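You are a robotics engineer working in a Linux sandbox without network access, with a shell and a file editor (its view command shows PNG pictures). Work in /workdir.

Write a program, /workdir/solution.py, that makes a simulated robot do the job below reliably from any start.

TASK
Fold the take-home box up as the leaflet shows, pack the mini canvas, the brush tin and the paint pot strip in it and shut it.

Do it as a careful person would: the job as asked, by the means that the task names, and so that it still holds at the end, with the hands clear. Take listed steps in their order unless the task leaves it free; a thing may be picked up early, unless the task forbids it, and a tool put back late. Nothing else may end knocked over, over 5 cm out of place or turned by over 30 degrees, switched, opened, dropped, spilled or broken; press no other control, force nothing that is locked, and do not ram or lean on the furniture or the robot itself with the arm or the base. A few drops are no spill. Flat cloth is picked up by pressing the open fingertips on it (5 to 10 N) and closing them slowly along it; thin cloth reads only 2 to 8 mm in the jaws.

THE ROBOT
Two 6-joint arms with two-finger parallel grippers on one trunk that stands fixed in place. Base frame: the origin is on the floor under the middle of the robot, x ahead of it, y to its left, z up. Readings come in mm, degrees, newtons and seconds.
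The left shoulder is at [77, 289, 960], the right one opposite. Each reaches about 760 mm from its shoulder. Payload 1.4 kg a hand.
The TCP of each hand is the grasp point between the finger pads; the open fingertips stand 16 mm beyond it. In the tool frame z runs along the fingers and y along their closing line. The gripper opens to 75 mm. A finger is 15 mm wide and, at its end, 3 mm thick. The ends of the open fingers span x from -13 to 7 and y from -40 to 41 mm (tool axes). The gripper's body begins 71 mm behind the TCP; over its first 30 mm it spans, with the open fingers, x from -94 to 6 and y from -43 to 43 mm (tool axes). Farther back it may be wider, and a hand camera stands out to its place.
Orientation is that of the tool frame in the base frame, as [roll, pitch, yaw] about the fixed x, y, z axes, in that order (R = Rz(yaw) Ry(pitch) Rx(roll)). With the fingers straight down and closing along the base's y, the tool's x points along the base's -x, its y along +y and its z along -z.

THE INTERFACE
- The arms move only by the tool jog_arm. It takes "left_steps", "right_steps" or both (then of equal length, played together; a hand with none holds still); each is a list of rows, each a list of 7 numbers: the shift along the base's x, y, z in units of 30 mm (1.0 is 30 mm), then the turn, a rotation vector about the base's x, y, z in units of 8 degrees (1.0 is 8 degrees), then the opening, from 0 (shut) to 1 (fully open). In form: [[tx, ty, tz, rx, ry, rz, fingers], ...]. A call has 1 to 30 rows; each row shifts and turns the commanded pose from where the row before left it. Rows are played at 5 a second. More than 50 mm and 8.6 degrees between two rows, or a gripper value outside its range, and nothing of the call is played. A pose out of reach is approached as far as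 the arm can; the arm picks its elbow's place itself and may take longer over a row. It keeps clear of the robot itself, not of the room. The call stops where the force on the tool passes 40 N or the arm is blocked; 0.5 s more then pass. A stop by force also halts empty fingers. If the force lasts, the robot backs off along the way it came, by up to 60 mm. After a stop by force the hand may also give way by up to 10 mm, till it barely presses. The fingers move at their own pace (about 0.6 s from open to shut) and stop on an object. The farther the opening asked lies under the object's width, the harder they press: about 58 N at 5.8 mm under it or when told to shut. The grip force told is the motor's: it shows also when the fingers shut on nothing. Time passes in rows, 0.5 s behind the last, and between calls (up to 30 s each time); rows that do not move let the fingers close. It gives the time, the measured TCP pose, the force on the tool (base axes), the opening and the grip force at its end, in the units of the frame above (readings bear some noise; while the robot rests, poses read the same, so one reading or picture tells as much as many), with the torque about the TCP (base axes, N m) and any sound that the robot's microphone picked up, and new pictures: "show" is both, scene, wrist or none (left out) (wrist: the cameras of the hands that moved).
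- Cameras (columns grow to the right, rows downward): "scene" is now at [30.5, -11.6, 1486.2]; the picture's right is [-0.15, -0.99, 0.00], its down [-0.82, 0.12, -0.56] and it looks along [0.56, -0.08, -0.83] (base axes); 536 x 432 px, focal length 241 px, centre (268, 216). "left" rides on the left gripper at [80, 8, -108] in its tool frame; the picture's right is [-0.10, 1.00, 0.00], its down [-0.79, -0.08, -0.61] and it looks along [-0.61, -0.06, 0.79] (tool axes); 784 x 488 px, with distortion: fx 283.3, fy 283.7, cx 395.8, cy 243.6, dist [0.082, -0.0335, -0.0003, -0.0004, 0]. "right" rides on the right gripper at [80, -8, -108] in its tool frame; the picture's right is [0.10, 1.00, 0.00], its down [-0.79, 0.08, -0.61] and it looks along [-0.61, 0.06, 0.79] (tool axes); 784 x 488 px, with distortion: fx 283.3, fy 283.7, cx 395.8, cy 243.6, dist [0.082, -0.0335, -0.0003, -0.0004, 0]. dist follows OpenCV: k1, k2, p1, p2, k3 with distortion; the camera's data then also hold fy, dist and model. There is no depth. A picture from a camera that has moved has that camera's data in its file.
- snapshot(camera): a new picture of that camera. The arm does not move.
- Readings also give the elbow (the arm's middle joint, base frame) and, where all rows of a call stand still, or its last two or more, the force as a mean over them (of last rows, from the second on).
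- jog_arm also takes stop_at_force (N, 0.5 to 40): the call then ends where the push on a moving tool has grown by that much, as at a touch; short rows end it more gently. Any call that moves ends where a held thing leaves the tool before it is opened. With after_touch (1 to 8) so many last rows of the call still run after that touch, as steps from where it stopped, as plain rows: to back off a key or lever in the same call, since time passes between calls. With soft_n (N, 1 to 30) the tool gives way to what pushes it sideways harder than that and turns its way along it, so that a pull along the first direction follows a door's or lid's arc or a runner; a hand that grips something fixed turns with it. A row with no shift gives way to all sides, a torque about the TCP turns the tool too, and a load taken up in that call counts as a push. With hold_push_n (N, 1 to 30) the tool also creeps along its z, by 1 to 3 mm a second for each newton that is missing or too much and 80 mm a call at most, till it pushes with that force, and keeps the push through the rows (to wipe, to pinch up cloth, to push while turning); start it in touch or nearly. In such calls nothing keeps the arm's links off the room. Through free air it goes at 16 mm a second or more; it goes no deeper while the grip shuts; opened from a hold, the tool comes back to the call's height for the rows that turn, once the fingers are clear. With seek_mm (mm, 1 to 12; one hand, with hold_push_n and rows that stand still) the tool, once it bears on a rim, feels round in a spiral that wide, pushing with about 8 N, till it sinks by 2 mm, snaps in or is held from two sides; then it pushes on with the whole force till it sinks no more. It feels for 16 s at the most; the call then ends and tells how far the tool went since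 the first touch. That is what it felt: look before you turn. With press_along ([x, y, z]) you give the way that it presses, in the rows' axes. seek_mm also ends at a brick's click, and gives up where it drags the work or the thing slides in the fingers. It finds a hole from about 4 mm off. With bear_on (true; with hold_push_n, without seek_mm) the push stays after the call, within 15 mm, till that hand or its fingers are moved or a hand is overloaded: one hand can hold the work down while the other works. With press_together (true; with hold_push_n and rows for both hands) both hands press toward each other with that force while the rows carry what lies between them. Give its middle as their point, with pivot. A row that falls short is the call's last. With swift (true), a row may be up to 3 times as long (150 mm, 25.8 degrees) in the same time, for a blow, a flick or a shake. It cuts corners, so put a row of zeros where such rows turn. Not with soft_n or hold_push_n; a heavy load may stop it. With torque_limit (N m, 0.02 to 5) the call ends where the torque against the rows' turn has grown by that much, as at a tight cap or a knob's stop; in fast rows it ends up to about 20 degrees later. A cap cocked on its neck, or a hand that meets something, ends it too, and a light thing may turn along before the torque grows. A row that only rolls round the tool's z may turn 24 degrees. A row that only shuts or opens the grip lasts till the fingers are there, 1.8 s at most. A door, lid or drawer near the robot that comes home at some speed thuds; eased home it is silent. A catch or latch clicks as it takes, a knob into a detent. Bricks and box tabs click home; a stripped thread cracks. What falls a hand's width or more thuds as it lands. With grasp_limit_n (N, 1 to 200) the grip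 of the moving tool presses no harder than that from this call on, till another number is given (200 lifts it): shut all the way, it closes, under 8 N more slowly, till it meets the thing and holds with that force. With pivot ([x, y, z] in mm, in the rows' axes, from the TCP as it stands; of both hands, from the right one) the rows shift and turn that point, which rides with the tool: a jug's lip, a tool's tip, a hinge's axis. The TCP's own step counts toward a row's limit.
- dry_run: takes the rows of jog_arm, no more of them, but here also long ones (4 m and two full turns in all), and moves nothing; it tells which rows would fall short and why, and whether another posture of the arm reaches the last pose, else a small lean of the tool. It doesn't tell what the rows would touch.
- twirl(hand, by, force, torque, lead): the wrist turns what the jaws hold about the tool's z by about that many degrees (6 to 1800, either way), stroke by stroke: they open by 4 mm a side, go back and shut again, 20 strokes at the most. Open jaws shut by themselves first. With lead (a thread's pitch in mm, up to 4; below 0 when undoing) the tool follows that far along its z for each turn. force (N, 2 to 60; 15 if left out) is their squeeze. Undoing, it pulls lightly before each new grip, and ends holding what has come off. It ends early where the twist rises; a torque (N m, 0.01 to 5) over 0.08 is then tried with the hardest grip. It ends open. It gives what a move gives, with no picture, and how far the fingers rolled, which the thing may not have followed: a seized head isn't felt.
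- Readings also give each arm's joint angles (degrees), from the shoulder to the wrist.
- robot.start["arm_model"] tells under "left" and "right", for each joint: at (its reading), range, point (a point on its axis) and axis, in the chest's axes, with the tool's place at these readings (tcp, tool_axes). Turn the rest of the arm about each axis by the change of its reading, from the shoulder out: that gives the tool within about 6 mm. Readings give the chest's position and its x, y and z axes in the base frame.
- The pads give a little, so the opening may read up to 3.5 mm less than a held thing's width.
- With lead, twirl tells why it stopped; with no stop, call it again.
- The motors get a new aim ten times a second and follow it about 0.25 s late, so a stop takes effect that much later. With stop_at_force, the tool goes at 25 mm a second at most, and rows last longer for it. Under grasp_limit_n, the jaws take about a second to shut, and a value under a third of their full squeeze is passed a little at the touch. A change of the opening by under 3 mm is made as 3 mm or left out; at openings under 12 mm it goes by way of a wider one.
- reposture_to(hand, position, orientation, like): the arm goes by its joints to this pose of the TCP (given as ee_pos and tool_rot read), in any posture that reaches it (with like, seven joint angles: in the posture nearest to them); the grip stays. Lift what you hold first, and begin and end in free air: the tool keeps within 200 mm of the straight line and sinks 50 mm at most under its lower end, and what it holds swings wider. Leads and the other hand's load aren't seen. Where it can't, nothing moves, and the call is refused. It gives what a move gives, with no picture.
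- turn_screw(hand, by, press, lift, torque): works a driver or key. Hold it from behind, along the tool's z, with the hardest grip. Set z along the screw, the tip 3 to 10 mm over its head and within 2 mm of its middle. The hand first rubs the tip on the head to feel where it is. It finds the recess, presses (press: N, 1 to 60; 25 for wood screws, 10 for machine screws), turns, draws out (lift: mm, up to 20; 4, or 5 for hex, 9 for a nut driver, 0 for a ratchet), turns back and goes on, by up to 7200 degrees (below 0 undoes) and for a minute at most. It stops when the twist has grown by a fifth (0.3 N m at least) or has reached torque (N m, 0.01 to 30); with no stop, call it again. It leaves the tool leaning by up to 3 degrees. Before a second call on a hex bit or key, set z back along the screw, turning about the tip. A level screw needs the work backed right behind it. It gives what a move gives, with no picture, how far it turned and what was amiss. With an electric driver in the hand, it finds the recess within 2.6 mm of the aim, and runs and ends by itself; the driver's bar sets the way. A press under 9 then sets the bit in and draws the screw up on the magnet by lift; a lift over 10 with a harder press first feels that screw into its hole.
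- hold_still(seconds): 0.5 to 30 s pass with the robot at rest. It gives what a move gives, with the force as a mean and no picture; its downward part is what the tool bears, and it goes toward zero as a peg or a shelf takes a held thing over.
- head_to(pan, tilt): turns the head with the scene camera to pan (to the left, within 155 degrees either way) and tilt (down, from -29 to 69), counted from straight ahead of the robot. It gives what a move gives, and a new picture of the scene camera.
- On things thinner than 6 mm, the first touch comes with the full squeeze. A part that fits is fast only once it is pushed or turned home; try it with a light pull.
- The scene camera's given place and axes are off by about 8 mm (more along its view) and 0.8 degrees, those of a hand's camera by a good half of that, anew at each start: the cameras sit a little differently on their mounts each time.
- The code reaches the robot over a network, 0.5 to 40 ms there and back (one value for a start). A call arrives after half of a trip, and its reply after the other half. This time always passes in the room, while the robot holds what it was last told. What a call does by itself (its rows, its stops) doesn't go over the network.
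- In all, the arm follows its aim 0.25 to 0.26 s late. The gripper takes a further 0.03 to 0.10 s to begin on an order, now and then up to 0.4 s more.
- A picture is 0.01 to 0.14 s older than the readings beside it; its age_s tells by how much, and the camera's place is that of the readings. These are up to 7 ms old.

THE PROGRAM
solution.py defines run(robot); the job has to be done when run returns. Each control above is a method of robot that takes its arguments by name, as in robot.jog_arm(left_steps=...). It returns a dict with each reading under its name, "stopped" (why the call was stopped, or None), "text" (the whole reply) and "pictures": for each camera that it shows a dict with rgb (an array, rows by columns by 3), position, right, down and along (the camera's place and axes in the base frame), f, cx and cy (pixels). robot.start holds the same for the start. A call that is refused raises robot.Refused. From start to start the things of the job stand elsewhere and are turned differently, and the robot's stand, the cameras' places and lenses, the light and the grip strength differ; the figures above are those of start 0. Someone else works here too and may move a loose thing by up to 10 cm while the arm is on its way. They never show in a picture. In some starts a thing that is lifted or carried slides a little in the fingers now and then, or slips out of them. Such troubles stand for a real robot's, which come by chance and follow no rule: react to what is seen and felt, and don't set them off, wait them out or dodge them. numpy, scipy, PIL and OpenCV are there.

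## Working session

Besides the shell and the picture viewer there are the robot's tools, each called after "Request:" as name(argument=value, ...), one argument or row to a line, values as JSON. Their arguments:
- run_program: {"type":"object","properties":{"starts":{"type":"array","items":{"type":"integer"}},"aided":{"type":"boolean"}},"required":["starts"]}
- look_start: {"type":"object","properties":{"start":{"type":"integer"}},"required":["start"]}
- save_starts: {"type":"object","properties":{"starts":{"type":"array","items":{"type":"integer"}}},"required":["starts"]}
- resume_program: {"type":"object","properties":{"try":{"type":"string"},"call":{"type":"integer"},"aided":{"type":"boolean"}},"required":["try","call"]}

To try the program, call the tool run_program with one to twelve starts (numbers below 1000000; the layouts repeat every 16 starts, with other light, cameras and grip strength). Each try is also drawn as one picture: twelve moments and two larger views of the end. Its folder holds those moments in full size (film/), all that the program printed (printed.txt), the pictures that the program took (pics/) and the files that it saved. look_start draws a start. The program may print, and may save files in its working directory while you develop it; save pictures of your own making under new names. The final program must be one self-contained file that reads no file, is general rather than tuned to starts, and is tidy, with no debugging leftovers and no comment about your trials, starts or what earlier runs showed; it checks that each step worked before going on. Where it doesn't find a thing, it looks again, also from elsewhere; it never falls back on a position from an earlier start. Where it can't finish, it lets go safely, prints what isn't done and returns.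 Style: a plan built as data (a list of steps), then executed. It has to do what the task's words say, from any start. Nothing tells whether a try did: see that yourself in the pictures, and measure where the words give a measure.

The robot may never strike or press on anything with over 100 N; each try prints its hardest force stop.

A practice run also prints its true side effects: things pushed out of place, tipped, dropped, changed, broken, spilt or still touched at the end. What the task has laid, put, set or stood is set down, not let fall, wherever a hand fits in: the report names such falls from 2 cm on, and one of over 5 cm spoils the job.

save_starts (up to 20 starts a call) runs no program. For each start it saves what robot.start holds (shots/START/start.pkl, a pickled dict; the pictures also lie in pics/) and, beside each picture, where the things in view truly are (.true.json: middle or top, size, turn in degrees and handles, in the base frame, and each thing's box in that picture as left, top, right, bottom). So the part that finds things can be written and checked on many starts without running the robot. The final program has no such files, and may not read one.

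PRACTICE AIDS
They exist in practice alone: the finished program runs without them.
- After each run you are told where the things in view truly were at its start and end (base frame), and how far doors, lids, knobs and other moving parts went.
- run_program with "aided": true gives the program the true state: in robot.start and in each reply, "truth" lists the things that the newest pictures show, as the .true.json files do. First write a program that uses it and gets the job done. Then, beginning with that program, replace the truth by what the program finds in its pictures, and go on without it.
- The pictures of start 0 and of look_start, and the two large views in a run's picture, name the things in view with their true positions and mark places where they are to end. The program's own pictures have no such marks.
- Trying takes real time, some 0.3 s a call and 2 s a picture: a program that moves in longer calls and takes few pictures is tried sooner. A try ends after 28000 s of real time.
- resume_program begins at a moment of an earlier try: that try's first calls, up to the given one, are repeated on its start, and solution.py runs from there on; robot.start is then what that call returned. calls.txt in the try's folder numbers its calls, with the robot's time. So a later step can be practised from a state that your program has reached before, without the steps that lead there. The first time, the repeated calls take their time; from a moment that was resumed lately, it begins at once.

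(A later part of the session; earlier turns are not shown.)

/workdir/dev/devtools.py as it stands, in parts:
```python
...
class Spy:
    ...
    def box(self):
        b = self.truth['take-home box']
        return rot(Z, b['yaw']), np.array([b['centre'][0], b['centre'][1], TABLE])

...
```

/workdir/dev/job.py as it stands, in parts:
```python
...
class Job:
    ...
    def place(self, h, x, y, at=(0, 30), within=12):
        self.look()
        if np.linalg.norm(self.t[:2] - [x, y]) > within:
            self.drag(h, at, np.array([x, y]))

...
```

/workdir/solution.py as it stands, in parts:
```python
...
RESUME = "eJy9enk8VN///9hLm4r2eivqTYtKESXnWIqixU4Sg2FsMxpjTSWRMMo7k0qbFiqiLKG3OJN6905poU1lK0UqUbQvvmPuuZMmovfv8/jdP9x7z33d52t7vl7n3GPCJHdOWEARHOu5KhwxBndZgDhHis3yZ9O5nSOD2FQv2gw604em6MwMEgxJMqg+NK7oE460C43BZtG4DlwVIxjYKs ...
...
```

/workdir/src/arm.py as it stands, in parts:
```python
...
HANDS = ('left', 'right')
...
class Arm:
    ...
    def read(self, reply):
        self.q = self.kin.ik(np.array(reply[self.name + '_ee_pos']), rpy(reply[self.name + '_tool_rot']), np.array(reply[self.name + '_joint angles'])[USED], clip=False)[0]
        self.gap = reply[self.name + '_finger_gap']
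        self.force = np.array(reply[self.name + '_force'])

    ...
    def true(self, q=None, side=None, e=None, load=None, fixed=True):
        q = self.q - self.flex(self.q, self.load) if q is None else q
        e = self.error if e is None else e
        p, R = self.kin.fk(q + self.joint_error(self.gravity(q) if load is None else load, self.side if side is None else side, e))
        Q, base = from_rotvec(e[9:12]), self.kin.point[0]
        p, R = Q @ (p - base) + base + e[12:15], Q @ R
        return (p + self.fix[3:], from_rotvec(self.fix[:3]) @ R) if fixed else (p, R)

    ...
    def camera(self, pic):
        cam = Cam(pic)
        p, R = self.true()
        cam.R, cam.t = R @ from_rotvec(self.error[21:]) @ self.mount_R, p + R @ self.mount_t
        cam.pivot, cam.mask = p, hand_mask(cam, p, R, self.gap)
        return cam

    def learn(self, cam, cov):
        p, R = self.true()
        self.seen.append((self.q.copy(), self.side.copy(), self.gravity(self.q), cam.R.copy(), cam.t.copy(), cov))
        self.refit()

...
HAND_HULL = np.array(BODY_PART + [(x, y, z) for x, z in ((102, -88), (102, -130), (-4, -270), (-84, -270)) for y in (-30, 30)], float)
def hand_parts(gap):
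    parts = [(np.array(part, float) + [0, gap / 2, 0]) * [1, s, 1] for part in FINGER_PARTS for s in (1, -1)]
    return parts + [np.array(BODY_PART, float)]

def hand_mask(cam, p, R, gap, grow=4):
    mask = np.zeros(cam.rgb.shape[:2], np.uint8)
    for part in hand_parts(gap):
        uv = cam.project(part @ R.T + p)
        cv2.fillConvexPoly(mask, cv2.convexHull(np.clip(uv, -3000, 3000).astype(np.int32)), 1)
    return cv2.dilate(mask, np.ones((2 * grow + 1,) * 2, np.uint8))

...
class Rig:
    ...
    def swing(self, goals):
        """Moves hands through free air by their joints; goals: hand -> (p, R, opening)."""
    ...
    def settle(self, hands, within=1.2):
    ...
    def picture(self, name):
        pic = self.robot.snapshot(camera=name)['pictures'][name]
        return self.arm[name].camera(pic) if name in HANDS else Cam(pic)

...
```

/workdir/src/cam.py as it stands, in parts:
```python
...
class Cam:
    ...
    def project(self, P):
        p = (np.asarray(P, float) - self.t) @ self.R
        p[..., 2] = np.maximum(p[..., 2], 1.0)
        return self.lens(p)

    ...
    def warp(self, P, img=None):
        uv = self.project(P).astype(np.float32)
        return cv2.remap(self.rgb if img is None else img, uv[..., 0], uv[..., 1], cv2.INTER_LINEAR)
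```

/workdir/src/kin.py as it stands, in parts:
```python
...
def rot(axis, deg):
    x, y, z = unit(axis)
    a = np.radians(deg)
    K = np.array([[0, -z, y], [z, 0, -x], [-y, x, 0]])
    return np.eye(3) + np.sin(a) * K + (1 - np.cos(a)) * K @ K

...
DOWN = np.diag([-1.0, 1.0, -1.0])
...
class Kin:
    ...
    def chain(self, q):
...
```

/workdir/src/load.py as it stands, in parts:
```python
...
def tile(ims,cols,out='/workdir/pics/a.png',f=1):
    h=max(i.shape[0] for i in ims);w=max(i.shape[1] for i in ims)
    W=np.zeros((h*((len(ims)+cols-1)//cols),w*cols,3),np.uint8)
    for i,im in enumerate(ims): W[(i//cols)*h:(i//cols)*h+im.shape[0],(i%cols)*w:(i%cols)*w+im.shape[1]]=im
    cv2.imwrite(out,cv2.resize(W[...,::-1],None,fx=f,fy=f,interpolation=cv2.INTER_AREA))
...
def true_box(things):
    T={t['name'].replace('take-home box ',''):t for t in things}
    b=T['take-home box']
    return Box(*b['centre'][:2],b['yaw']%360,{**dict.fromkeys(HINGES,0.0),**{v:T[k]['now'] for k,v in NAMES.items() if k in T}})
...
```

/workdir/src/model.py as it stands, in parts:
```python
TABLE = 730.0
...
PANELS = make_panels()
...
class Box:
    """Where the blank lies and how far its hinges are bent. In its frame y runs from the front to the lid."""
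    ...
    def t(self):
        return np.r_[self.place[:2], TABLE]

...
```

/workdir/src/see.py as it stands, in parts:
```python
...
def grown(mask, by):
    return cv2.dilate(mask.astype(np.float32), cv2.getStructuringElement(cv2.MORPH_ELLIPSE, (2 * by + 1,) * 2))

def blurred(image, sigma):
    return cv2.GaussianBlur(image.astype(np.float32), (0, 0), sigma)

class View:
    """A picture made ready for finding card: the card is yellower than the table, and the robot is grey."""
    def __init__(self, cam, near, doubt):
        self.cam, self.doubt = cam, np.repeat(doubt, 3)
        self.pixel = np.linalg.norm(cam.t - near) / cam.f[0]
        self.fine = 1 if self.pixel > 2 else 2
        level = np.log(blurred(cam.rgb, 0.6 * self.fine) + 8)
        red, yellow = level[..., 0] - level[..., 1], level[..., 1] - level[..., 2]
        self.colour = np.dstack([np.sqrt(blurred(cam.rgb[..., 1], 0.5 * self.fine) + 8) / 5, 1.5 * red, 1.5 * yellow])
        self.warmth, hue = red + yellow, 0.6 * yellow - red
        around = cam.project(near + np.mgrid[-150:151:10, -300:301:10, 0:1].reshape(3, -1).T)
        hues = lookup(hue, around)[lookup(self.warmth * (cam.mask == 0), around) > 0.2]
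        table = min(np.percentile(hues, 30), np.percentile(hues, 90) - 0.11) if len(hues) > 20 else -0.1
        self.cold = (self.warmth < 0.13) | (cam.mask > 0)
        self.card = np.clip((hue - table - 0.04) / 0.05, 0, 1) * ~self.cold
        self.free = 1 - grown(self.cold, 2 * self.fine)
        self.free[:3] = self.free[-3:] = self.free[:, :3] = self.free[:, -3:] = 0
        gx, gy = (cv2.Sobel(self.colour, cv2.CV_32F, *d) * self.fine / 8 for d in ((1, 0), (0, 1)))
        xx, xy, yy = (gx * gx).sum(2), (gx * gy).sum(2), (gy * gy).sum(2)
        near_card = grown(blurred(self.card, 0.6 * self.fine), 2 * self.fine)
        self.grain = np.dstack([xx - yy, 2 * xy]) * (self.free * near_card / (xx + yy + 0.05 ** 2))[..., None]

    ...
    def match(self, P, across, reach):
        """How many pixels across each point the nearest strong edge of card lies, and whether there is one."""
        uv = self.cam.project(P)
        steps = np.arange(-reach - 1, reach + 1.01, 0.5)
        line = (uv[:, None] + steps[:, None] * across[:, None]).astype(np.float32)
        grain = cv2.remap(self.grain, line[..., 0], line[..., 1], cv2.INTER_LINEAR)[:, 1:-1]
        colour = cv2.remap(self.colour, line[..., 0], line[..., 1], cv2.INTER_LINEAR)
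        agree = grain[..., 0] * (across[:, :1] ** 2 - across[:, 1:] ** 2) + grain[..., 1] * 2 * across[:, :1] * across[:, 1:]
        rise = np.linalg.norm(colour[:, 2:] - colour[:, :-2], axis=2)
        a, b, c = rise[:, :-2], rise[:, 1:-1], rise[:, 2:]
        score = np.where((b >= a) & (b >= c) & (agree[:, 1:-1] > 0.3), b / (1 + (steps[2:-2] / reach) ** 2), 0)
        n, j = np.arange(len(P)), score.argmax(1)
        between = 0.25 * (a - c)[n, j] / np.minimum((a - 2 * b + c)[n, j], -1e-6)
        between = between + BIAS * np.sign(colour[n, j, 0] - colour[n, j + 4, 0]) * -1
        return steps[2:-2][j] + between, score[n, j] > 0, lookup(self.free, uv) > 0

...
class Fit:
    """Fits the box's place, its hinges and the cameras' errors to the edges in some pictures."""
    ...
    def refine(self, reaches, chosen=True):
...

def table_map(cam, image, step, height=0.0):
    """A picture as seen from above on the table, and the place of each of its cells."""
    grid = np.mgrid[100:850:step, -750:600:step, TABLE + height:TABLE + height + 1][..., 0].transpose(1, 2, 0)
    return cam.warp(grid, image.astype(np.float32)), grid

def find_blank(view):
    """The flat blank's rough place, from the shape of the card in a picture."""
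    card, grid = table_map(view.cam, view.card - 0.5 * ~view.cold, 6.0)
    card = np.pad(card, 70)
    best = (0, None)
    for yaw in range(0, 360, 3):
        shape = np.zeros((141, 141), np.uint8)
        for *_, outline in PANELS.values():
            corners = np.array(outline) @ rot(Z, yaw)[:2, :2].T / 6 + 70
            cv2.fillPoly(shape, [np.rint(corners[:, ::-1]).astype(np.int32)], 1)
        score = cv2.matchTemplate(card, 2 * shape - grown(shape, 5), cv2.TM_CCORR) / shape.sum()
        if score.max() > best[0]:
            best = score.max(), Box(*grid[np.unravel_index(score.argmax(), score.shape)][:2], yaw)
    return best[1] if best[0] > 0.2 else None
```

```bash
cd /workdir/src; python3 - <<'E'
s=open('see.py').read()
s=s.replace("""        between = between + BIAS * np.sign(colour[n, j, 0] - colour[n, j + 4, 0]) * -1
""","")
s=s.replace("self.warmth, hue = red + yellow, 0.6 * yellow - red","self.red, self.yellow, self.warmth, hue = red, yellow, red + yellow, 0.6 * yellow - red")
i=s.index('def table_map'); j=s.index('def find_blank')
s=s[:i]+'''def table_grid(step, height=0.0, low=(100, -750), high=(850, 600)):
    """The cells of a map of the table."""
    return np.mgrid[low[0]:high[0]:step, low[1]:high[1]:step, TABLE + height:TABLE + height + 0.5][..., 0].transpose(1, 2, 0)

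def drawn(outlines, yaw, step, half):
    """Outlines turned by yaw and filled, as a square map of 2 * half + 1 cells a side."""
    shape = np.zeros((8 * half + 4,) * 2, np.uint8)
    for outline in outlines:
        corners = (np.array(outline) @ rot(Z, yaw)[:2, :2].T / step + half) * 4 + 1.5
        cv2.fillPoly(shape, [np.rint(corners[:, ::-1]).astype(np.int32)], 1)
    return cv2.resize(shape.astype(np.float32), (2 * half + 1,) * 2, interpolation=cv2.INTER_AREA)

def best_match(likeness, grid, outlines, yaws, rim):
    """Where on a map (1: like the thing, -1: unlike it) a shape fits best: (score, x, y, yaw)."""
    step = grid[1, 0, 0] - grid[0, 0, 0]
    half = int((max(np.linalg.norm(o, axis=1).max() for o in outlines) + rim) / step) + 2
    padded, best = np.pad(likeness, half), (-9, 0, 0, 0)
    for yaw in yaws:
        shape = drawn(outlines, yaw, step, half)
        ring = grown(shape, int(rim / step + 0.5)) - shape
        score = cv2.matchTemplate(padded, (shape / shape.sum() - ring / ring.sum()) / 2, cv2.TM_CCORR)
        best = max(best, (score.max(), *grid[np.unravel_index(score.argmax(), score.shape)][:2], yaw))
    return best

def find_blank(view):
    """The flat blank's rough place, from the shape of the card in a picture."""
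    grid = table_grid(6.0)
    likeness = view.cam.warp(grid, ((2 * view.card - 1) * (view.cam.mask == 0)).astype(np.float32))
    score, *place = best_match(likeness, grid, [p[3] for p in PANELS.values()], range(0, 360, 3), 30)
    return Box(*place) if score > 0.4 else None
'''
open('see.py','w').write(s)
s=open('arm.py').read()
s=s.replace("""    def learn(self, cam, cov):""",'''    def hide(self, cam):
        """Marks what this arm covers in a picture taken from the head."""
        p, R = self.true()
        joints = self.kin.chain(self.q)[2]
        for a, b, radius in zip(joints[1:], joints[2:], (62, 55, 45, 42)):
            for c in np.linspace(a, b, 12):
                depth = (c - cam.t) @ cam.R[:, 2]
                cv2.circle(cam.mask, tuple(int(u) for u in cam.project(c)), int(radius * cam.f[0] * np.linalg.norm(c - cam.t) / max(depth, 150) ** 2), 1, -1)
        cam.mask |= hand_mask(cam, p, R, hand_parts(self.gap) + [HAND_HULL[:12], HAND_HULL[[0, 1, 2, 3, 12, 13, 14, 15]]], 3)

    def learn(self, cam, cov):''')
s=s.replace("hand_mask(cam, p, R, self.gap)","hand_mask(cam, p, R, hand_parts(self.gap), 4)").replace("def hand_mask(cam, p, R, gap, grow=4):","def hand_mask(cam, p, R, parts, grow):").replace("    for part in hand_parts(gap):\n        uv","    for part in parts:\n        uv")
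open('arm.py','w').write(s)
E
cat > things.py <<'E'
ITEMS = {'mini canvas': (70.0, 50.0, 16.0), 'brush tin': (100.0, 36.0, 16.0), 'paint pot strip': (112.0, 26.0, 18.0)}

def footprint(name):
    return np.array([(-1, -1), (1, -1), (1, 1), (-1, 1)]) * ITEMS[name][:2] / 2

def item_likeness(view, name):
    """For each pixel: 1 where it looks like the item's top, -1 where it looks like table or card."""
    red, yellow = view.red, view.yellow
    light = blurred(view.cam.rgb.min(2), 0.5 * view.fine)
    plain = (view.warmth < 0.17) & (np.abs(red) < 0.2) & (yellow > -0.2)
    white = np.clip((light / np.percentile(light[view.cam.mask == 0], 97) - 0.55) / 0.3, 0, 1) * plain
    teal = np.clip(-red / 0.3 - 0.3, 0, 1) * (yellow > -0.3)
    if name == 'brush tin':
        score = 2 * np.maximum(teal, 0.5 * white) - 1
    elif name == 'mini canvas':
        score = 1.5 * white + 0.5 * plain - 1
    else:
        paint = (red > 0.45) | (yellow > 0.75) | (yellow < -0.2)
        score = np.maximum(1.2 * white + 0.8 * plain, 2 * paint) - 1
    return (score * (view.cam.mask == 0)).astype(np.float32)

def find_item(view, name, near=None, span=130, floor=0.0):
    """An item's place (x, y, yaw), or None."""
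    likeness, height = item_likeness(view, name), ITEMS[name][2] + floor
    low, high = ((170, -450), (750, 520)) if near is None else (near[:2] - span - 70, near[:2] + span + 70)
    grid = table_grid(3.0, height, low, high)
    score, *place = best_match(view.cam.warp(grid, blurred(likeness, 1.2 / view.pixel)), grid, [footprint(name)], range(0, 180, 6), 9)
    if score < 0.55:
        return None
    grid = table_grid(1.0, height, np.array(place[:2]) - 80, np.array(place[:2]) + 80)
    return np.array(best_match(view.cam.warp(grid, likeness), grid, [footprint(name)], place[2] + np.arange(-6, 6.1, 1), 5)[1:])

def find_border(on, step, first, last):
    """The nearly level line in a map, between two of its rows, that has table below it and none above: (row, slope, score)."""
    rows, cols = np.indices(on.shape).astype(np.float32)
    band, best = int(30 / step), (0, first, 0)
    for slope in np.arange(-0.1, 0.101, 0.01):
        total = np.cumsum(cv2.remap(on, cols, rows + np.float32(slope) * (cols - on.shape[1] / 2), cv2.INTER_LINEAR).mean(1))
        r = np.arange(max(first, band), min(last, len(total) - band))
        score = (total[r + band] - 2 * total[r] + total[r - band]) / (2 * band)
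        best = max(best, (score.max(), r[score.argmax()], slope))
    return best

def find_table(view, box, items):
    """The free part of the table: x of its near edge, x of the things that stand at its back, y of its left end."""
    step, spots = 4.0, np.array([box.place] + list(items.values()))
    grid = table_grid(step)
    warmth, card, hidden, light = (view.cam.warp(grid, a.astype(np.float32)) for a in (view.warmth, view.card, view.cam.mask, view.cam.rgb[..., 1]))
    close = np.linalg.norm(grid[..., None, :2] - spots[1:, :2], axis=-1).min(-1) < 80
    wood = close & (warmth > 0.13) & (card < 0.3)
    usual, bright = np.median(warmth[wood]), np.median(light[wood])
    other = (warmth > usual + 0.12) | (warmth < 0.08) & (light < 1.1 * bright)
    on = np.where(other, -1, 1) * (hidden < 0.5) * (card < 0.5)
    x, y = grid[:, 0, 0], grid[0, :, 1]
    across = (y > box.place[1] - 250) & (y < spots[:, 1].max() + 40)
    edge = find_border(on[:, across].astype(np.float32), step, 0, np.searchsorted(x, spots[:, 0].min() - 10))
    near = x[edge[1]]
    deep = (x > near + 15) & (x < near + 260)
    end = find_border(on[deep].T[::-1].astype(np.float32), step, 0, (y > spots[:, 1].max() + 20).sum())
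    standing = cv2.erode(((warmth < 0.17) & (hidden < 0.5) & (grid[..., 0] > near + 200)).astype(np.uint8), np.ones((9, 17), np.uint8))
    standing = standing[:, (y > box.place[1] - 300) & (y < box.place[1] + 350)].sum(1) > 5
    return near, x[standing.argmax()] - 16 if standing.any() else 850.0, y[::-1][end[1]] if end[0] > 0.3 else y[-1], edge, end
E
cat > t2.py <<'E'
from load import *
ims=[]
for s in range(16):
    st=pickle.load(open(f'/workdir/shots/{s}/start.pkl','rb'))
    T={}
    for cam in ('scene','left','right'): T.update({t['name']:t for t in json.load(open(f'/workdir/shots/{s}/pics/000_{cam}.true.json'))['things']})
    c=Cam(st['pictures']['scene'])
    for h in HANDS: Arm(st,h).hide(c)
    v=View(c,np.array([450,-100,730.]),(0.8,10))
    b=find_blank(v); f=Fit(b,[v]); f.refine((12,8,5,3,3))
    tb=true_box(T.values()); t0=time.time()
    I={n:find_item(v,n) for n in ITEMS}
    E=[None if p is None else np.r_[p[:2]-b.place[:2]-T[n]['centre'][:2]+tb.place[:2],(p[2]-T[n]['yaw']+90)%180-90] for n,p in I.items()]
    I={n:np.r_[T[n]['centre'][:2],0] for n in ITEMS}
    tab=find_table(v,b,I)
    print(s,*E,np.array(tab[:3]),np.array(tab[3])*[100,1,100],np.array(tab[4])*[100,1,100],f'{time.time()-t0:.1f}')
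    g=table_grid(3.0); im=c.warp(g).copy(); im[c.warp(g,c.mask)>0,2]=255
    for x in tab[:2]: cv2.line(im,(0,int((x-100)/3)),(450,int((x-100)/3)),(0,255,0),1)
    cv2.line(im,(int((tab[2]+750)/3),0),(int((tab[2]+750)/3),250),(0,255,0),1)
    ims.append(im[::-1,::-1])
tile(ims,4)
E
python3 t2.py
```

```text
Traceback (most recent call last):
  File "/workdir/src/t2.py", line 10, in <module>
    b=find_blank(v); f=Fit(b,[v]); f.refine((12,8,5,3,3))
                       ~~~^^^^^^^
  File "see.py", line 140, in __init__
    self.doubt = np.r_[place_doubt, [5.0 if box.angle[n] > 8 else 0.3 for n in HINGES], np.ravel([v.doubt for v in views])]
                                            ^^^^^^^^^
AttributeError: 'NoneType' object has no attribute 'angle'
```

View /workdir/pics/a.png

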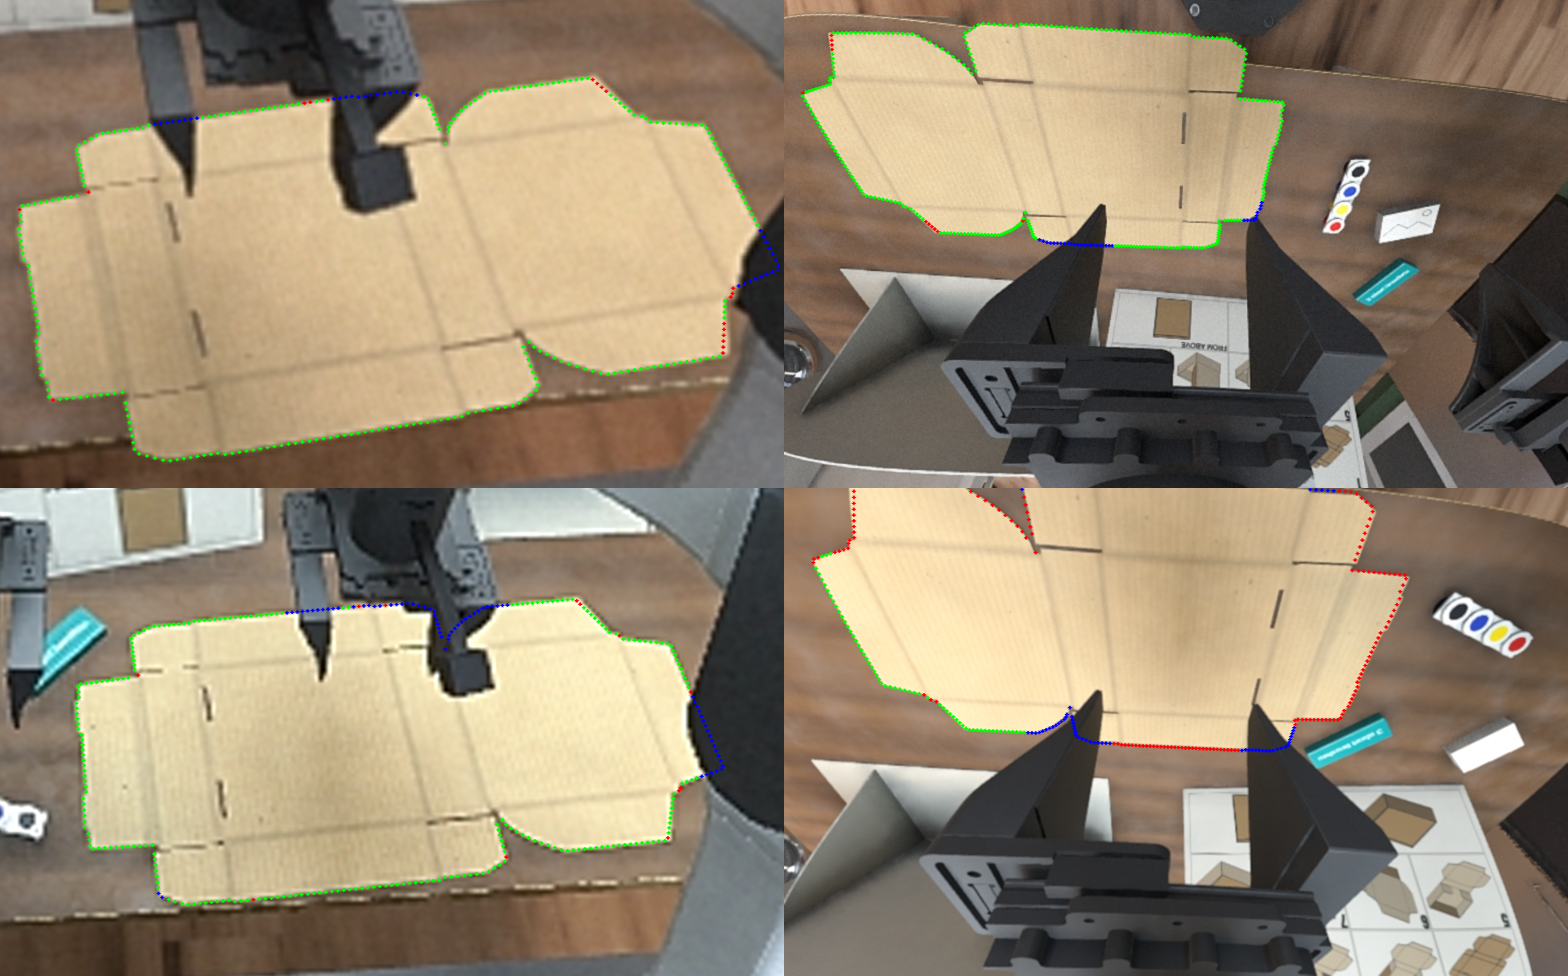

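```bash
cd /workdir/src; cat > spy.py <<'E'
import pickle, os, base64, zlib, traceback
np.set_printoptions(suppress=True, precision=1, linewidth=200)
NAMES = {'right side': 'sideN', 'left side': 'sideF', 'right front ear': 'fearN', 'left front ear': 'fearF', 'right back ear': 'bearN', 'left back ear': 'bearF', 'front wall': 'front', 'wall top': 'top', 'inner wall': 'inner', 'back wall': 'back', 'lid': 'lid', 'lid flap': 'flap', 'right lid wing': 'wingN', 'left lid wing': 'wingF'}
class Spy:
    """dev only: logs every call."""
    def __init__(self, robot):
        self.robot, self.start, self.Refused = robot, robot.start, robot.Refused
        self.log, self.n, self.truth, self.rig, self.job, self.told = [], 0, {}, None, None, {}
        self.see(robot.start)
    def see(self, r):
        for t in r.get('truth', []) or []:
            self.truth[t['name'].replace('take-home box ', '')] = dict(t, n=self.n)
    def __getattr__(self, name):
        f = getattr(self.robot, name)
        def call(**kw):
            r = f(**kw)
            self.n += 1
            self.see(r)
            self.time = r.get('time_s', 0)
            extra = [l[:60] for l in r['text'].split('\n') if not l.startswith(('time_s', 'left_', 'right_', 'chest', 'head', 'left joints', 'right joints', 'truth', 'taken', 'stop'))]
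            if r['stopped'] or extra: print('   !', self.n, (r['stopped'] or '')[:70], *extra)
            d = {k: v for k, v in r.items() if k != 'text'}
            d.update(n=self.n, call=name, kw=kw)
            if self.rig is not None:
                d['arms'] = {h: dict(goal=a.goal.copy(), side=a.side.copy(), q_cmd=a.q_cmd.copy(), error=a.error.copy(), fix=a.fix.copy(), mount_t=a.mount_t.copy(), q=a.q.copy(), gap=a.gap, load=a.load.copy()) for h, a in self.rig.arm.items()}
            if getattr(self.job, 'box', None) is not None:
                d['box'] = (self.job.box.place.copy(), dict(self.job.box.angle))
            self.log.append(d)
            return r
        return call
    def ckpt(self, name):
        st = dict(n=self.n, truth=self.truth, offset=self.__dict__.get('offset'), job={k: (vars(v) if k == 'box' else v) for k, v in vars(self.job).items() if k not in ('rig', 'views')}, arms={h: {k: (vars(v) if k == 'kin' else v) for k, v in vars(a).items()} for h, a in self.rig.arm.items()})
        pickle.dump(st, open(f'ck_{name}.pkl', 'wb'))
        print('CKPT', name, self.n)
    def save(self):
        pickle.dump(self.log, open('log.pkl', 'wb'))
    def angles(self):
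        return {v: self.truth[k]['now'] for k, v in NAMES.items() if k in self.truth}
    def state(self, full=False):
        if 'take-home box' not in self.truth: return ''
        b = self.truth['take-home box']
        a = self.angles()
        a['box'] = np.array([*b['centre'], b['yaw'] % 360, b['tilt']], float)
        old = {} if full else self.told
        new = {k: v for k, v in a.items() if np.abs(v - old.get(k, 0)).max() > 1.2}
        old.update(new)
        return ' '.join(f"{k}={','.join(f'{x:.0f}' for x in np.atleast_1d(v))}" for k, v in new.items())

def begin(robot):
    spy = Spy(robot)
    if 'RESUME' in globals():
        st = pickle.loads(zlib.decompress(base64.b64decode(RESUME)))
        rig = Rig.__new__(Rig); rig.robot, rig.reply, rig.arm = spy, robot.start, {}
        for h, v in st['arms'].items():
            a = Arm.__new__(Arm); vars(a).update(v)
            k = Kin.__new__(Kin); vars(k).update(v['kin']); a.kin = k
            rig.arm[h] = a
        spy.n = st['n']; spy.truth = {**st['truth'], **spy.truth}; spy.offset = st['offset']
    else:
        rig = Rig(spy)
    spy.rig = rig
    return spy, rig, st if 'RESUME' in globals() else None
E
cat > cur.py <<'E'
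def run(robot):
    spy, rig, _ = begin(robot)
    try:
        rig.swing({'left': (np.array([290., 400, 930]), DOWN, 75), 'right': (np.array([290., -440, 930]), DOWN, 75)})
        rig.robot.snapshot(camera='scene')
        rig.swing({'left': (np.array([380., 60, 990]), DOWN, 75), 'right': (np.array([380., -240, 990]), DOWN, 75)})
        rig.settle(HANDS)
        for c in ('scene', 'left', 'right'): rig.robot.snapshot(camera=c)
    finally:
        spy.save()
E
cat kin.py cam.py model.py see.py things.py arm.py spy.py cur.py > ../solution.py; python3 -m py_compile ../solution.py
```

```text
(no output)
```

Request:
run_program(
  starts=[0,1,2,5,6,9,10,11,12,14],
  aided=true,
)

```text
start 0: the program crashed; ended at 2 s after 2 calls; force stops 0; side effects: none; picture: runs/076_start0/film.png
truly, at the start (base frame, mm): take-home box middle [492.0, -295.0, 731.0], turned 171.0 degrees; mini canvas middle [486.0, 188.0, 738.0], turned 136.0 degrees; take-home box inside top [492.0, -296.0, 733.0], turned 171.0 degrees; brush tin middle [636.0, -44.0, 738.0], turned -51.0 degrees; paint pot strip middle [495.0, 9.0, 739.0], turned -96.0 degrees; take-home box right front ear middle [399.0, -161.0, 731.0], turned to -0.0 degrees (shut 90.0, open 0.0); take-home box right side middle [380.0, -277.0, 731.0], turned to -0.0 degrees (shut 90.0, open 0.0); take-home box front wall middle [511.0, -178.0, 731.0], turned to -0.0 degrees (shut 90.0, open 0.0); take-home box right back ear middle [362.0, -393.0, 731.0], turned to 0.0 degrees (shut 90.0, open 0.0); take-home box wall top middle [516.0, -148.0, 731.0], turned to -0.0 degrees (shut 90.0, open 0.0); take-home box inner wall middle [520.0, -119.0, 731.0], turned to -0.0 degrees (shut 90.0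, open 0.0); take-home box back wall middle [473.0, -411.0, 731.0], turned to -0.0 degrees (shut 90.0, open 0.0); take-home box left front ear middle [622.0, -196.0, 731.0], turned to -0.0 degrees (shut 90.0, open 0.0); take-home box right lid wing middle [353.0, -510.0, 731.0], turned to 0.0 degrees (shut 90.0, open 0.0); take-home box left side middle [604.0, -313.0, 731.0], turned to -0.0 degrees (shut 90.0, open 0.0)
truly, at the end (base frame, mm): take-home box middle [492.0, -295.0, 731.0], turned 171.0 degrees; mini canvas middle [486.0, 188.0, 738.0], turned 136.0 degrees; take-home box inside top [492.0, -296.0, 733.0], turned 171.0 degrees; brush tin middle [636.0, -44.0, 738.0], turned -51.0 degrees; paint pot strip middle [495.0, 9.0, 739.0], turned -96.0 degrees; take-home box right lid wing middle [353.0, -510.0, 731.0], turned to 0.0 degrees (shut 90.0, open 0.0); take-home box right back ear middle [362.0, -393.0, 731.0], turned to 0.0 degrees (shut 90.0, open 0.0); take-home box lid middle [456.0, -523.0, 731.0], turned to 0.0 degrees (shut 90.0, open 0.0); take-home box back wall middle [473.0, -411.0, 731.0], turned to -0.0 degrees (shut 90.0, open 0.0); take-home box right side middle [380.0, -277.0, 731.0], turned to -0.0 degrees (shut 90.0, open 0.0); take-home box lid flap middle [438.0, -630.0, 731.0], turned to 0.0 degrees (shut 90.0, open 0.0); take-home box left lid wing middle [556.0, -543.0, 731.0], turned to 0.0 degrees (shut 90.0, open 0.0); take-home box left back ear middle [585.0, -429.0, 731.0], turned to 0.0 degrees (shut 90.0, open 0.0); take-home box right front ear middle [399.0, -161.0, 731.0], turned to -0.0 degrees (shut 90.0, open 0.0); take-home box left side middle [604.0, -313.0, 731.0], turned to -0.0 degrees (shut 90.0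, open 0.0); take-home box front wall middle [511.0, -178.0, 731.0], turned to -0.0 degrees (shut 90.0, open 0.0)
truly, parts that move: take-home box right front ear turns from 90 (shut) to 0 (open) degrees: -0 at the start, -0 to -0 on the way, -0 at the end; take-home box right side turns from 90 (shut) to 0 (open) degrees: -0 at the start, -0 to -0 on the way, -0 at the end; take-home box front wall turns from 90 (shut) to 0 (open) degrees: -0 at the start, -0 to -0 on the way, -0 at the end; take-home box right back ear turns from 90 (shut) to 0 (open) degrees: 0 at the start, 0 to 0 on the way, 0 at the end; take-home box wall top turns from 90 (shut) to 0 (open) degrees: -0 at the start, -0 to -0 on the way, -0 at the end; take-home box inner wall turns from 90 (shut) to 0 (open) degrees: -0 at the start, -0 to -0 on the way, -0 at the end; take-home box back wall turns from 90 (shut) to 0 (open) degrees: -0 at the start, -0 to -0 on the way, -0 at the end; take-home box left front ear turns from 90 (shut) to 0 (open) degrees: -0 at the start, -0 to -0 on the way, -0 at the end
Traceback (most recent call last):
  File "solution.py", line 881, in run
    rig.swing({'left': (np.array([380., 60, 990]), DOWN, 75), 'right': (np.array([380., -240, 990]), DOWN, 75)})
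    ~~~~~~~~~^^^^^^^^^^^^^^^^^^^^^^^^^^^^^^^^^^^^^^^^^^^^^^^^^^^^^^^^^^^^^^^^^^^^^^^^^^^^^^^^^^^^^^^^^^^^^^^^^^^
  File "solution.py", line 763, in swing
    raise Trouble(f'the {h} hand cannot reach {np.round(p)} {q}')
<run_path>.Trouble: the left hand cannot reach [380.  60. 990.] [33.4 40.8 45.9 92.8 90.  33.4]

start 1: the program crashed; ended at 2 s after 2 calls; force stops 0; side effects: none; picture: runs/076_start1/film.png
truly, at the start (base frame, mm): take-home box middle [472.0, -267.0, 731.0], turned -175.0 degrees; mini canvas middle [437.0, 260.0, 738.0], turned -158.0 degrees; take-home box inside top [472.0, -269.0, 733.0], turned -175.0 degrees; brush tin middle [569.0, 20.0, 738.0], turned -160.0 degrees; paint pot strip middle [434.0, 66.0, 739.0], turned -140.0 degrees; take-home box right front ear middle [350.0, -159.0, 731.0], turned to -0.0 degrees (shut 90.0, open 0.0); take-home box right side middle [359.0, -276.0, 731.0], turned to 0.0 degrees (shut 90.0, open 0.0); take-home box front wall middle [462.0, -149.0, 731.0], turned to -0.0 degrees (shut 90.0, open 0.0); take-home box wall top middle [460.0, -120.0, 731.0], turned to -0.0 degrees (shut 90.0, open 0.0); take-home box inner wall middle [458.0, -90.0, 731.0], turned to -0.0 degrees (shut 90.0, open 0.0); take-home box right back ear middle [369.0, -394.0, 731.0], turned to 0.0 degrees (shut 90.0, open 0.0); take-home box back wall middle [482.0, -385.0, 731.0], turned to -0.0 degrees (shut 90.0, open 0.0); take-home box left front ear middle [575.0, -141.0, 731.0], turned to -0.0 degrees (shut 90.0, open 0.0); take-home box left side middle [585.0, -258.0, 731.0], turned to 0.0 degrees (shut 90.0, open 0.0); take-home box left back ear middle [594.0, -375.0, 731.0], turned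 to 0.0 degrees (shut 90.0, open 0.0); take-home box right lid wing middle [389.0, -510.0, 731.0], turned to 0.0 degrees (shut 90.0, open 0.0)
truly, at the end (base frame, mm): take-home box middle [472.0, -267.0, 731.0], turned -175.0 degrees; mini canvas middle [437.0, 260.0, 738.0], turned -158.0 degrees; take-home box inside top [472.0, -269.0, 733.0], turned -175.0 degrees; brush tin middle [569.0, 20.0, 738.0], turned -160.0 degrees; paint pot strip middle [434.0, 66.0, 739.0], turned -140.0 degrees; take-home box right back ear middle [369.0, -394.0, 731.0], turned to 0.0 degrees (shut 90.0, open 0.0); take-home box right lid wing middle [389.0, -510.0, 731.0], turned to 0.0 degrees (shut 90.0, open 0.0); take-home box right side middle [359.0, -276.0, 731.0], turned to 0.0 degrees (shut 90.0, open 0.0); take-home box back wall middle [482.0, -385.0, 731.0], turned to -0.0 degrees (shut 90.0, open 0.0); take-home box lid middle [491.0, -498.0, 731.0], turned to 0.0 degrees (shut 90.0, open 0.0); take-home box lid flap middle [500.0, -606.0, 731.0], turned to 0.0 degrees (shut 90.0, open 0.0); take-home box right front ear middle [350.0, -159.0, 731.0], turned to -0.0 degrees (shut 90.0, open 0.0); take-home box left lid wing middle [594.0, -493.0, 731.0], turned to 0.0 degrees (shut 90.0, open 0.0); take-home box left back ear middle [594.0, -375.0, 731.0], turned to 0.0 degrees (shut 90.0, open 0.0); take-home box front wall middle [462.0, -149.0, 731.0], turned to -0.0 degrees (shut 90.0, open 0.0); take-home box left side middle [585.0, -258.0, 731.0], turned to 0.0 degrees (shut 90.0, open 0.0)
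truly, parts that move: take-home box right front ear turns from 90 (shut) to 0 (open) degrees: -0 at the start, -0 to -0 on the way, -0 at the end; take-home box right side turns from 90 (shut) to 0 (open) degrees: 0 at the start, 0 to 0 on the way, 0 at the end; take-home box front wall turns from 90 (shut) to 0 (open) degrees: -0 at the start, -0 to -0 on the way, -0 at the end; take-home box wall top turns from 90 (shut) to 0 (open) degrees: -0 at the start, -0 to -0 on the way, -0 at the end; take-home box inner wall turns from 90 (shut) to 0 (open) degrees: -0 at the start, -0 to -0 on the way, -0 at the end; take-home box right back ear turns from 90 (shut) to 0 (open) degrees: 0 at the start, 0 to 0 on the way, 0 at the end; take-home box back wall turns from 90 (shut) to 0 (open) degrees: -0 at the start, -0 to -0 on the way, -0 at the end; take-home box left front ear turns from 90 (shut) to 0 (open) degrees: -0 at the start, -0 to -0 on the way, -0 at the end
Traceback (most recent call last):
  File "solution.py", line 881, in run
    rig.swing({'left': (np.array([380., 60, 990]), DOWN, 75), 'right': (np.array([380., -240, 990]), DOWN, 75)})
    ~~~~~~~~~^^^^^^^^^^^^^^^^^^^^^^^^^^^^^^^^^^^^^^^^^^^^^^^^^^^^^^^^^^^^^^^^^^^^^^^^^^^^^^^^^^^^^^^^^^^^^^^^^^^
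  File "solution.py", line 763, in swing
    raise Trouble(f'the {h} hand cannot reach {np.round(p)} {q}')
<run_path>.Trouble: the left hand cannot reach [380.  60. 990.] [33.4 40.8 46.  92.7 90.  33.4]

start 2: the program crashed; ended at 3 s after 2 calls; force stops 0; side effects: none; picture: runs/076_start2/film.png
truly, at the start (base frame, mm): take-home box middle [540.0, -190.0, 731.0], turned 153.0 degrees; mini canvas middle [454.0, 171.0, 738.0], turned -39.0 degrees; take-home box inside top [539.0, -191.0, 733.0], turned 153.0 degrees; brush tin middle [565.0, 235.0, 738.0], turned -8.0 degrees; paint pot strip middle [616.0, 61.0, 739.0], turned 130.0 degrees; take-home box right side middle [439.0, -138.0, 731.0], turned to 0.0 degrees (shut 90.0, open 0.0); take-home box right back ear middle [385.0, -243.0, 731.0], turned to 0.0 degrees (shut 90.0, open 0.0); take-home box right front ear middle [493.0, -34.0, 731.0], turned to -0.0 degrees (shut 90.0, open 0.0); take-home box right lid wing middle [341.0, -352.0, 731.0], turned to 0.0 degrees (shut 90.0, open 0.0); take-home box back wall middle [486.0, -295.0, 731.0], turned to -0.0 degrees (shut 90.0, open 0.0); take-home box front wall middle [593.0, -84.0, 731.0], turned to -0.0 degrees (shut 90.0, open 0.0); take-home box wall top middle [607.0, -58.0, 731.0], turned to -0.0 degrees (shut 90.0, open 0.0); take-home box inner wall middle [620.0, -32.0, 731.0], turned to -0.0 degrees (shut 90.0, open 0.0); take-home box lid middle [434.0, -396.0, 731.0], turned to 0.0 degrees (shut 90.0, open 0.0); take-home box left side middle [640.0, -241.0, 731.0], turned to -0.0 degrees (shut 90.0, open 0.0); take-home box left back ear middle [586.0, -346.0, 731.0], turned to 0.0 degrees (shut 90.0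, open 0.0)
truly, at the end (base frame, mm): take-home box middle [540.0, -190.0, 731.0], turned 153.0 degrees; mini canvas middle [454.0, 171.0, 738.0], turned -39.0 degrees; take-home box inside top [539.0, -191.0, 733.0], turned 153.0 degrees; brush tin middle [565.0, 235.0, 738.0], turned -8.0 degrees; paint pot strip middle [616.0, 61.0, 739.0], turned 130.0 degrees; take-home box lid flap middle [385.0, -492.0, 731.0], turned to 0.0 degrees (shut 90.0, open 0.0); take-home box right lid wing middle [341.0, -352.0, 731.0], turned to 0.0 degrees (shut 90.0, open 0.0); take-home box lid middle [434.0, -396.0, 731.0], turned to 0.0 degrees (shut 90.0, open 0.0); take-home box right back ear middle [385.0, -243.0, 731.0], turned to 0.0 degrees (shut 90.0, open 0.0); take-home box left lid wing middle [524.0, -446.0, 731.0], turned to 0.0 degrees (shut 90.0, open 0.0); take-home box back wall middle [486.0, -295.0, 731.0], turned to -0.0 degrees (shut 90.0, open 0.0); take-home box left back ear middle [586.0, -346.0, 731.0], turned to 0.0 degrees (shut 90.0, open 0.0); take-home box right side middle [439.0, -138.0, 731.0], turned to 0.0 degrees (shut 90.0, open 0.0)
truly, parts that move: take-home box right side turns from 90 (shut) to 0 (open) degrees: 0 at the start, 0 to 0 on the way, 0 at the end; take-home box right back ear turns from 90 (shut) to 0 (open) degrees: 0 at the start, 0 to 0 on the way, 0 at the end; take-home box right front ear turns from 90 (shut) to 0 (open) degrees: -0 at the start, -0 to -0 on the way, -0 at the end; take-home box right lid wing turns from 90 (shut) to 0 (open) degrees: 0 at the start, 0 to 0 on the way, 0 at the end; take-home box back wall turns from 90 (shut) to 0 (open) degrees: -0 at the start, -0 to -0 on the way, -0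 at the end; take-home box front wall turns from 90 (shut) to 0 (open) degrees: -0 at the start, -0 to -0 on the way, -0 at the end; take-home box wall top turns from 90 (shut) to 0 (open) degrees: -0 at the start, -0 to -0 on the way, -0 at the end; take-home box inner wall turns from 90 (shut) to 0 (open) degrees: -0 at the start, -0 to -0 on the way, -0 at the end
Traceback (most recent call last):
  File "solution.py", line 881, in run
    rig.swing({'left': (np.array([380., 60, 990]), DOWN, 75), 'right': (np.array([380., -240, 990]), DOWN, 75)})
    ~~~~~~~~~^^^^^^^^^^^^^^^^^^^^^^^^^^^^^^^^^^^^^^^^^^^^^^^^^^^^^^^^^^^^^^^^^^^^^^^^^^^^^^^^^^^^^^^^^^^^^^^^^^^
  File "solution.py", line 763, in swing
    raise Trouble(f'the {h} hand cannot reach {np.round(p)} {q}')
<run_path>.Trouble: the left hand cannot reach [380.  60. 990.] [33.4 40.7 46.1 92.7 90.  33.4]

start 5: the program crashed; ended at 2 s after 2 calls; force stops 0; side effects: none; picture: runs/076_start5/film.png
truly, at the start (base frame, mm): take-home box middle [397.0, -160.0, 731.0], turned -178.0 degrees; mini canvas middle [491.0, 243.0, 738.0], turned 142.0 degrees; take-home box inside top [397.0, -162.0, 733.0], turned -178.0 degrees; brush tin middle [503.0, 65.0, 738.0], turned -46.0 degrees; paint pot strip middle [343.0, 131.0, 739.0], turned -107.0 degrees; take-home box right side middle [284.0, -165.0, 731.0], turned to 0.0 degrees (shut 90.0, open 0.0); take-home box back wall middle [402.0, -278.0, 731.0], turned to -0.0 degrees (shut 90.0, open 0.0); take-home box right back ear middle [289.0, -282.0, 731.0], turned to 0.0 degrees (shut 90.0, open 0.0); take-home box front wall middle [392.0, -42.0, 731.0], turned to -0.0 degrees (shut 90.0, open 0.0); take-home box right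 front ear middle [280.0, -47.0, 731.0], turned to -0.0 degrees (shut 90.0, open 0.0); take-home box left side middle [510.0, -155.0, 731.0], turned to 0.0 degrees (shut 90.0, open 0.0); take-home box wall top middle [391.0, -12.0, 731.0], turned to -0.0 degrees (shut 90.0, open 0.0); take-home box inner wall middle [390.0, 17.0, 731.0], turned to -0.0 degrees (shut 90.0, open 0.0); take-home box left back ear middle [515.0, -273.0, 731.0], turned to 0.0 degrees (shut 90.0, open 0.0); take-home box left front ear middle [505.0, -38.0, 731.0], turned to -0.0 degrees (shut 90.0, open 0.0); take-home box lid middle [407.0, -391.0, 731.0], turned to 0.0 degrees (shut 90.0, open 0.0)
truly, at the end (base frame, mm): take-home box middle [397.0, -160.0, 731.0], turned -178.0 degrees; mini canvas middle [491.0, 243.0, 738.0], turned 142.0 degrees; take-home box inside top [397.0, -162.0, 733.0], turned -178.0 degrees; brush tin middle [503.0, 65.0, 738.0], turned -46.0 degrees; paint pot strip middle [343.0, 131.0, 739.0], turned -107.0 degrees; take-home box right lid wing middle [305.0, -399.0, 731.0], turned to 0.0 degrees (shut 90.0, open 0.0); take-home box lid middle [407.0, -391.0, 731.0], turned to 0.0 degrees (shut 90.0, open 0.0); take-home box lid flap middle [412.0, -499.0, 731.0], turned to 0.0 degrees (shut 90.0, open 0.0); take-home box right back ear middle [289.0, -282.0, 731.0], turned to 0.0 degrees (shut 90.0, open 0.0); take-home box back wall middle [402.0, -278.0, 731.0], turned to -0.0 degrees (shut 90.0, open 0.0); take-home box left lid wing middle [510.0, -390.0, 731.0], turned to 0.0 degrees (shut 90.0, open 0.0); take-home box right side middle [284.0, -165.0, 731.0], turned to 0.0 degrees (shut 90.0, open 0.0); take-home box left back ear middle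 [515.0, -273.0, 731.0], turned to 0.0 degrees (shut 90.0, open 0.0); take-home box left side middle [510.0, -155.0, 731.0], turned to 0.0 degrees (shut 90.0, open 0.0); take-home box right front ear middle [280.0, -47.0, 731.0], turned to -0.0 degrees (shut 90.0, open 0.0); take-home box inner wall middle [390.0, 17.0, 731.0], turned to -0.0 degrees (shut 90.0, open 0.0)
truly, parts that move: take-home box right side turns from 90 (shut) to 0 (open) degrees: 0 at the start, 0 to 0 on the way, 0 at the end; take-home box back wall turns from 90 (shut) to 0 (open) degrees: -0 at the start, -0 to -0 on the way, -0 at the end; take-home box right back ear turns from 90 (shut) to 0 (open) degrees: 0 at the start, 0 to 0 on the way, 0 at the end; take-home box front wall turns from 90 (shut) to 0 (open) degrees: -0 at the start, -0 to -0 on the way, -0 at the end; take-home box right front ear turns from 90 (shut) to 0 (open) degrees: -0 at the start, -0 to -0 on the way, -0 at the end; take-home box left side turns from 90 (shut) to 0 (open) degrees: 0 at the start, 0 to 0 on the way, 0 at the end; take-home box wall top turns from 90 (shut) to 0 (open) degrees: -0 at the start, -0 to -0 on the way, -0 at the end; take-home box inner wall turns from 90 (shut) to 0 (open) degrees: -0 at the start, -0 to -0 on the way, -0 at the end
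Traceback (most recent call last):
  File "solution.py", line 881, in run
    rig.swing({'left': (np.array([380., 60, 990]), DOWN, 75), 'right': (np.array([380., -240, 990]), DOWN, 75)})
    ~~~~~~~~~^^^^^^^^^^^^^^^^^^^^^^^^^^^^^^^^^^^^^^^^^^^^^^^^^^^^^^^^^^^^^^^^^^^^^^^^^^^^^^^^^^^^^^^^^^^^^^^^^^^
  File "solution.py", line 763, in swing
    raise Trouble(f'the {h} hand cannot reach {np.round(p)} {q}')
<run_path>.Trouble: the left hand cannot reach [380.  60. 990.] [33.4 40.8 45.8 92.8 90.  33.4]

start 6: the program crashed; ended at 3 s after 2 calls; force stops 0; side effects: none; picture: runs/076_start6/film.png
truly, at the start (base frame, mm): take-home box middle [351.0, -124.0, 731.0], turned 152.0 degrees; mini canvas middle [306.0, 176.0, 738.0], turned 157.0 degrees; take-home box inside top [350.0, -126.0, 733.0], turned 152.0 degrees; brush tin middle [402.0, 156.0, 738.0], turned 76.0 degrees; paint pot strip middle [472.0, 198.0, 739.0], turned -101.0 degrees; take-home box right side middle [252.0, -70.0, 731.0], turned to -0.0 degrees (shut 90.0, open 0.0); take-home box front wall middle [407.0, -20.0, 731.0], turned to -0.0 degrees (shut 90.0, open 0.0); take-home box right front ear middle [308.0, 33.0, 731.0], turned to -0.0 degrees (shut 90.0, open 0.0); take-home box wall top middle [422.0, 6.0, 731.0], turned to -0.0 degrees (shut 90.0, open 0.0); take-home box back wall middle [295.0, -228.0, 731.0], turned to -0.0 degrees (shut 90.0, open 0.0); take-home box right back ear middle [196.0, -174.0, 731.0], turned to 0.0 degrees (shut 90.0, open 0.0); take-home box left side middle [451.0, -178.0, 731.0], turned to -0.0 degrees (shut 90.0, open 0.0); take-home box inner wall middle [436.0, 32.0, 731.0], turned to -0.0 degrees (shut 90.0,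 open 0.0); take-home box left front ear middle [506.0, -75.0, 731.0], turned to -0.0 degrees (shut 90.0, open 0.0); take-home box left back ear middle [395.0, -281.0, 731.0], turned to 0.0 degrees (shut 90.0, open 0.0); take-home box lid middle [241.0, -328.0, 731.0], turned to -0.0 degrees (shut 90.0, open 0.0)
truly, at the end (base frame, mm): take-home box middle [351.0, -124.0, 731.0], turned 152.0 degrees; mini canvas middle [306.0, 176.0, 738.0], turned 157.0 degrees; take-home box inside top [350.0, -126.0, 733.0], turned 152.0 degrees; brush tin middle [402.0, 156.0, 738.0], turned 76.0 degrees; paint pot strip middle [472.0, 198.0, 739.0], turned -101.0 degrees; take-home box left lid wing middle [330.0, -380.0, 731.0], turned to 0.0 degrees (shut 90.0, open 0.0); take-home box lid flap middle [189.0, -423.0, 731.0], turned to 0.0 degrees (shut 90.0, open 0.0); take-home box lid middle [241.0, -328.0, 731.0], turned to -0.0 degrees (shut 90.0, open 0.0); take-home box left back ear middle [395.0, -281.0, 731.0], turned to 0.0 degrees (shut 90.0, open 0.0); take-home box right lid wing middle [149.0, -282.0, 731.0], turned to 0.0 degrees (shut 90.0, open 0.0); take-home box back wall middle [295.0, -228.0, 731.0], turned to -0.0 degrees (shut 90.0, open 0.0); take-home box right back ear middle [196.0, -174.0, 731.0], turned to 0.0 degrees (shut 90.0, open 0.0); take-home box left side middle [451.0, -178.0, 731.0], turned to -0.0 degrees (shut 90.0, open 0.0); figure leaflet middle [661.0, -375.0, 863.0], turned 90.0 degrees; take-home box right front ear middle [308.0, 33.0, 731.0], turned to -0.0 degrees (shut 90.0, open 0.0); take-home box right side middle [252.0, -70.0, 731.0], turned to -0.0 degrees (shut 90.0, open 0.0)
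truly, parts that move: take-home box right side turns from 90 (shut) to 0 (open) degrees: -0 at the start, -0 to -0 on the way, -0 at the end; take-home box front wall turns from 90 (shut) to 0 (open) degrees: -0 at the start, -0 to -0 on the way, -0 at the end; take-home box right front ear turns from 90 (shut) to 0 (open) degrees: -0 at the start, -0 to -0 on the way, -0 at the end; take-home box wall top turns from 90 (shut) to 0 (open) degrees: -0 at the start, -0 to -0 on the way, -0 at the end; take-home box back wall turns from 90 (shut) to 0 (open) degrees: -0 at the start, -0 to -0 on the way, -0 at the end; take-home box right back ear turns from 90 (shut) to 0 (open) degrees: 0 at the start, 0 to 0 on the way, 0 at the end; take-home box left side turns from 90 (shut) to 0 (open) degrees: -0 at the start, -0 to -0 on the way, -0 at the end; take-home box inner wall turns from 90 (shut) to 0 (open) degrees: -0 at the start, -0 to -0 on the way, -0 at the end
Traceback (most recent call last):
  File "solution.py", line 881, in run
    rig.swing({'left': (np.array([380., 60, 990]), DOWN, 75), 'right': (np.array([380., -240, 990]), DOWN, 75)})
    ~~~~~~~~~^^^^^^^^^^^^^^^^^^^^^^^^^^^^^^^^^^^^^^^^^^^^^^^^^^^^^^^^^^^^^^^^^^^^^^^^^^^^^^^^^^^^^^^^^^^^^^^^^^^
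  File "solution.py", line 763, in swing
    raise Trouble(f'the {h} hand cannot reach {np.round(p)} {q}')
<run_path>.Trouble: the left hand cannot reach [380.  60. 990.] [33.4 40.8 45.9 92.8 90.  33.4]

start 9: the program crashed; ended at 3 s after 2 calls; force stops 0; side effects: none; picture: runs/076_start9/film.png
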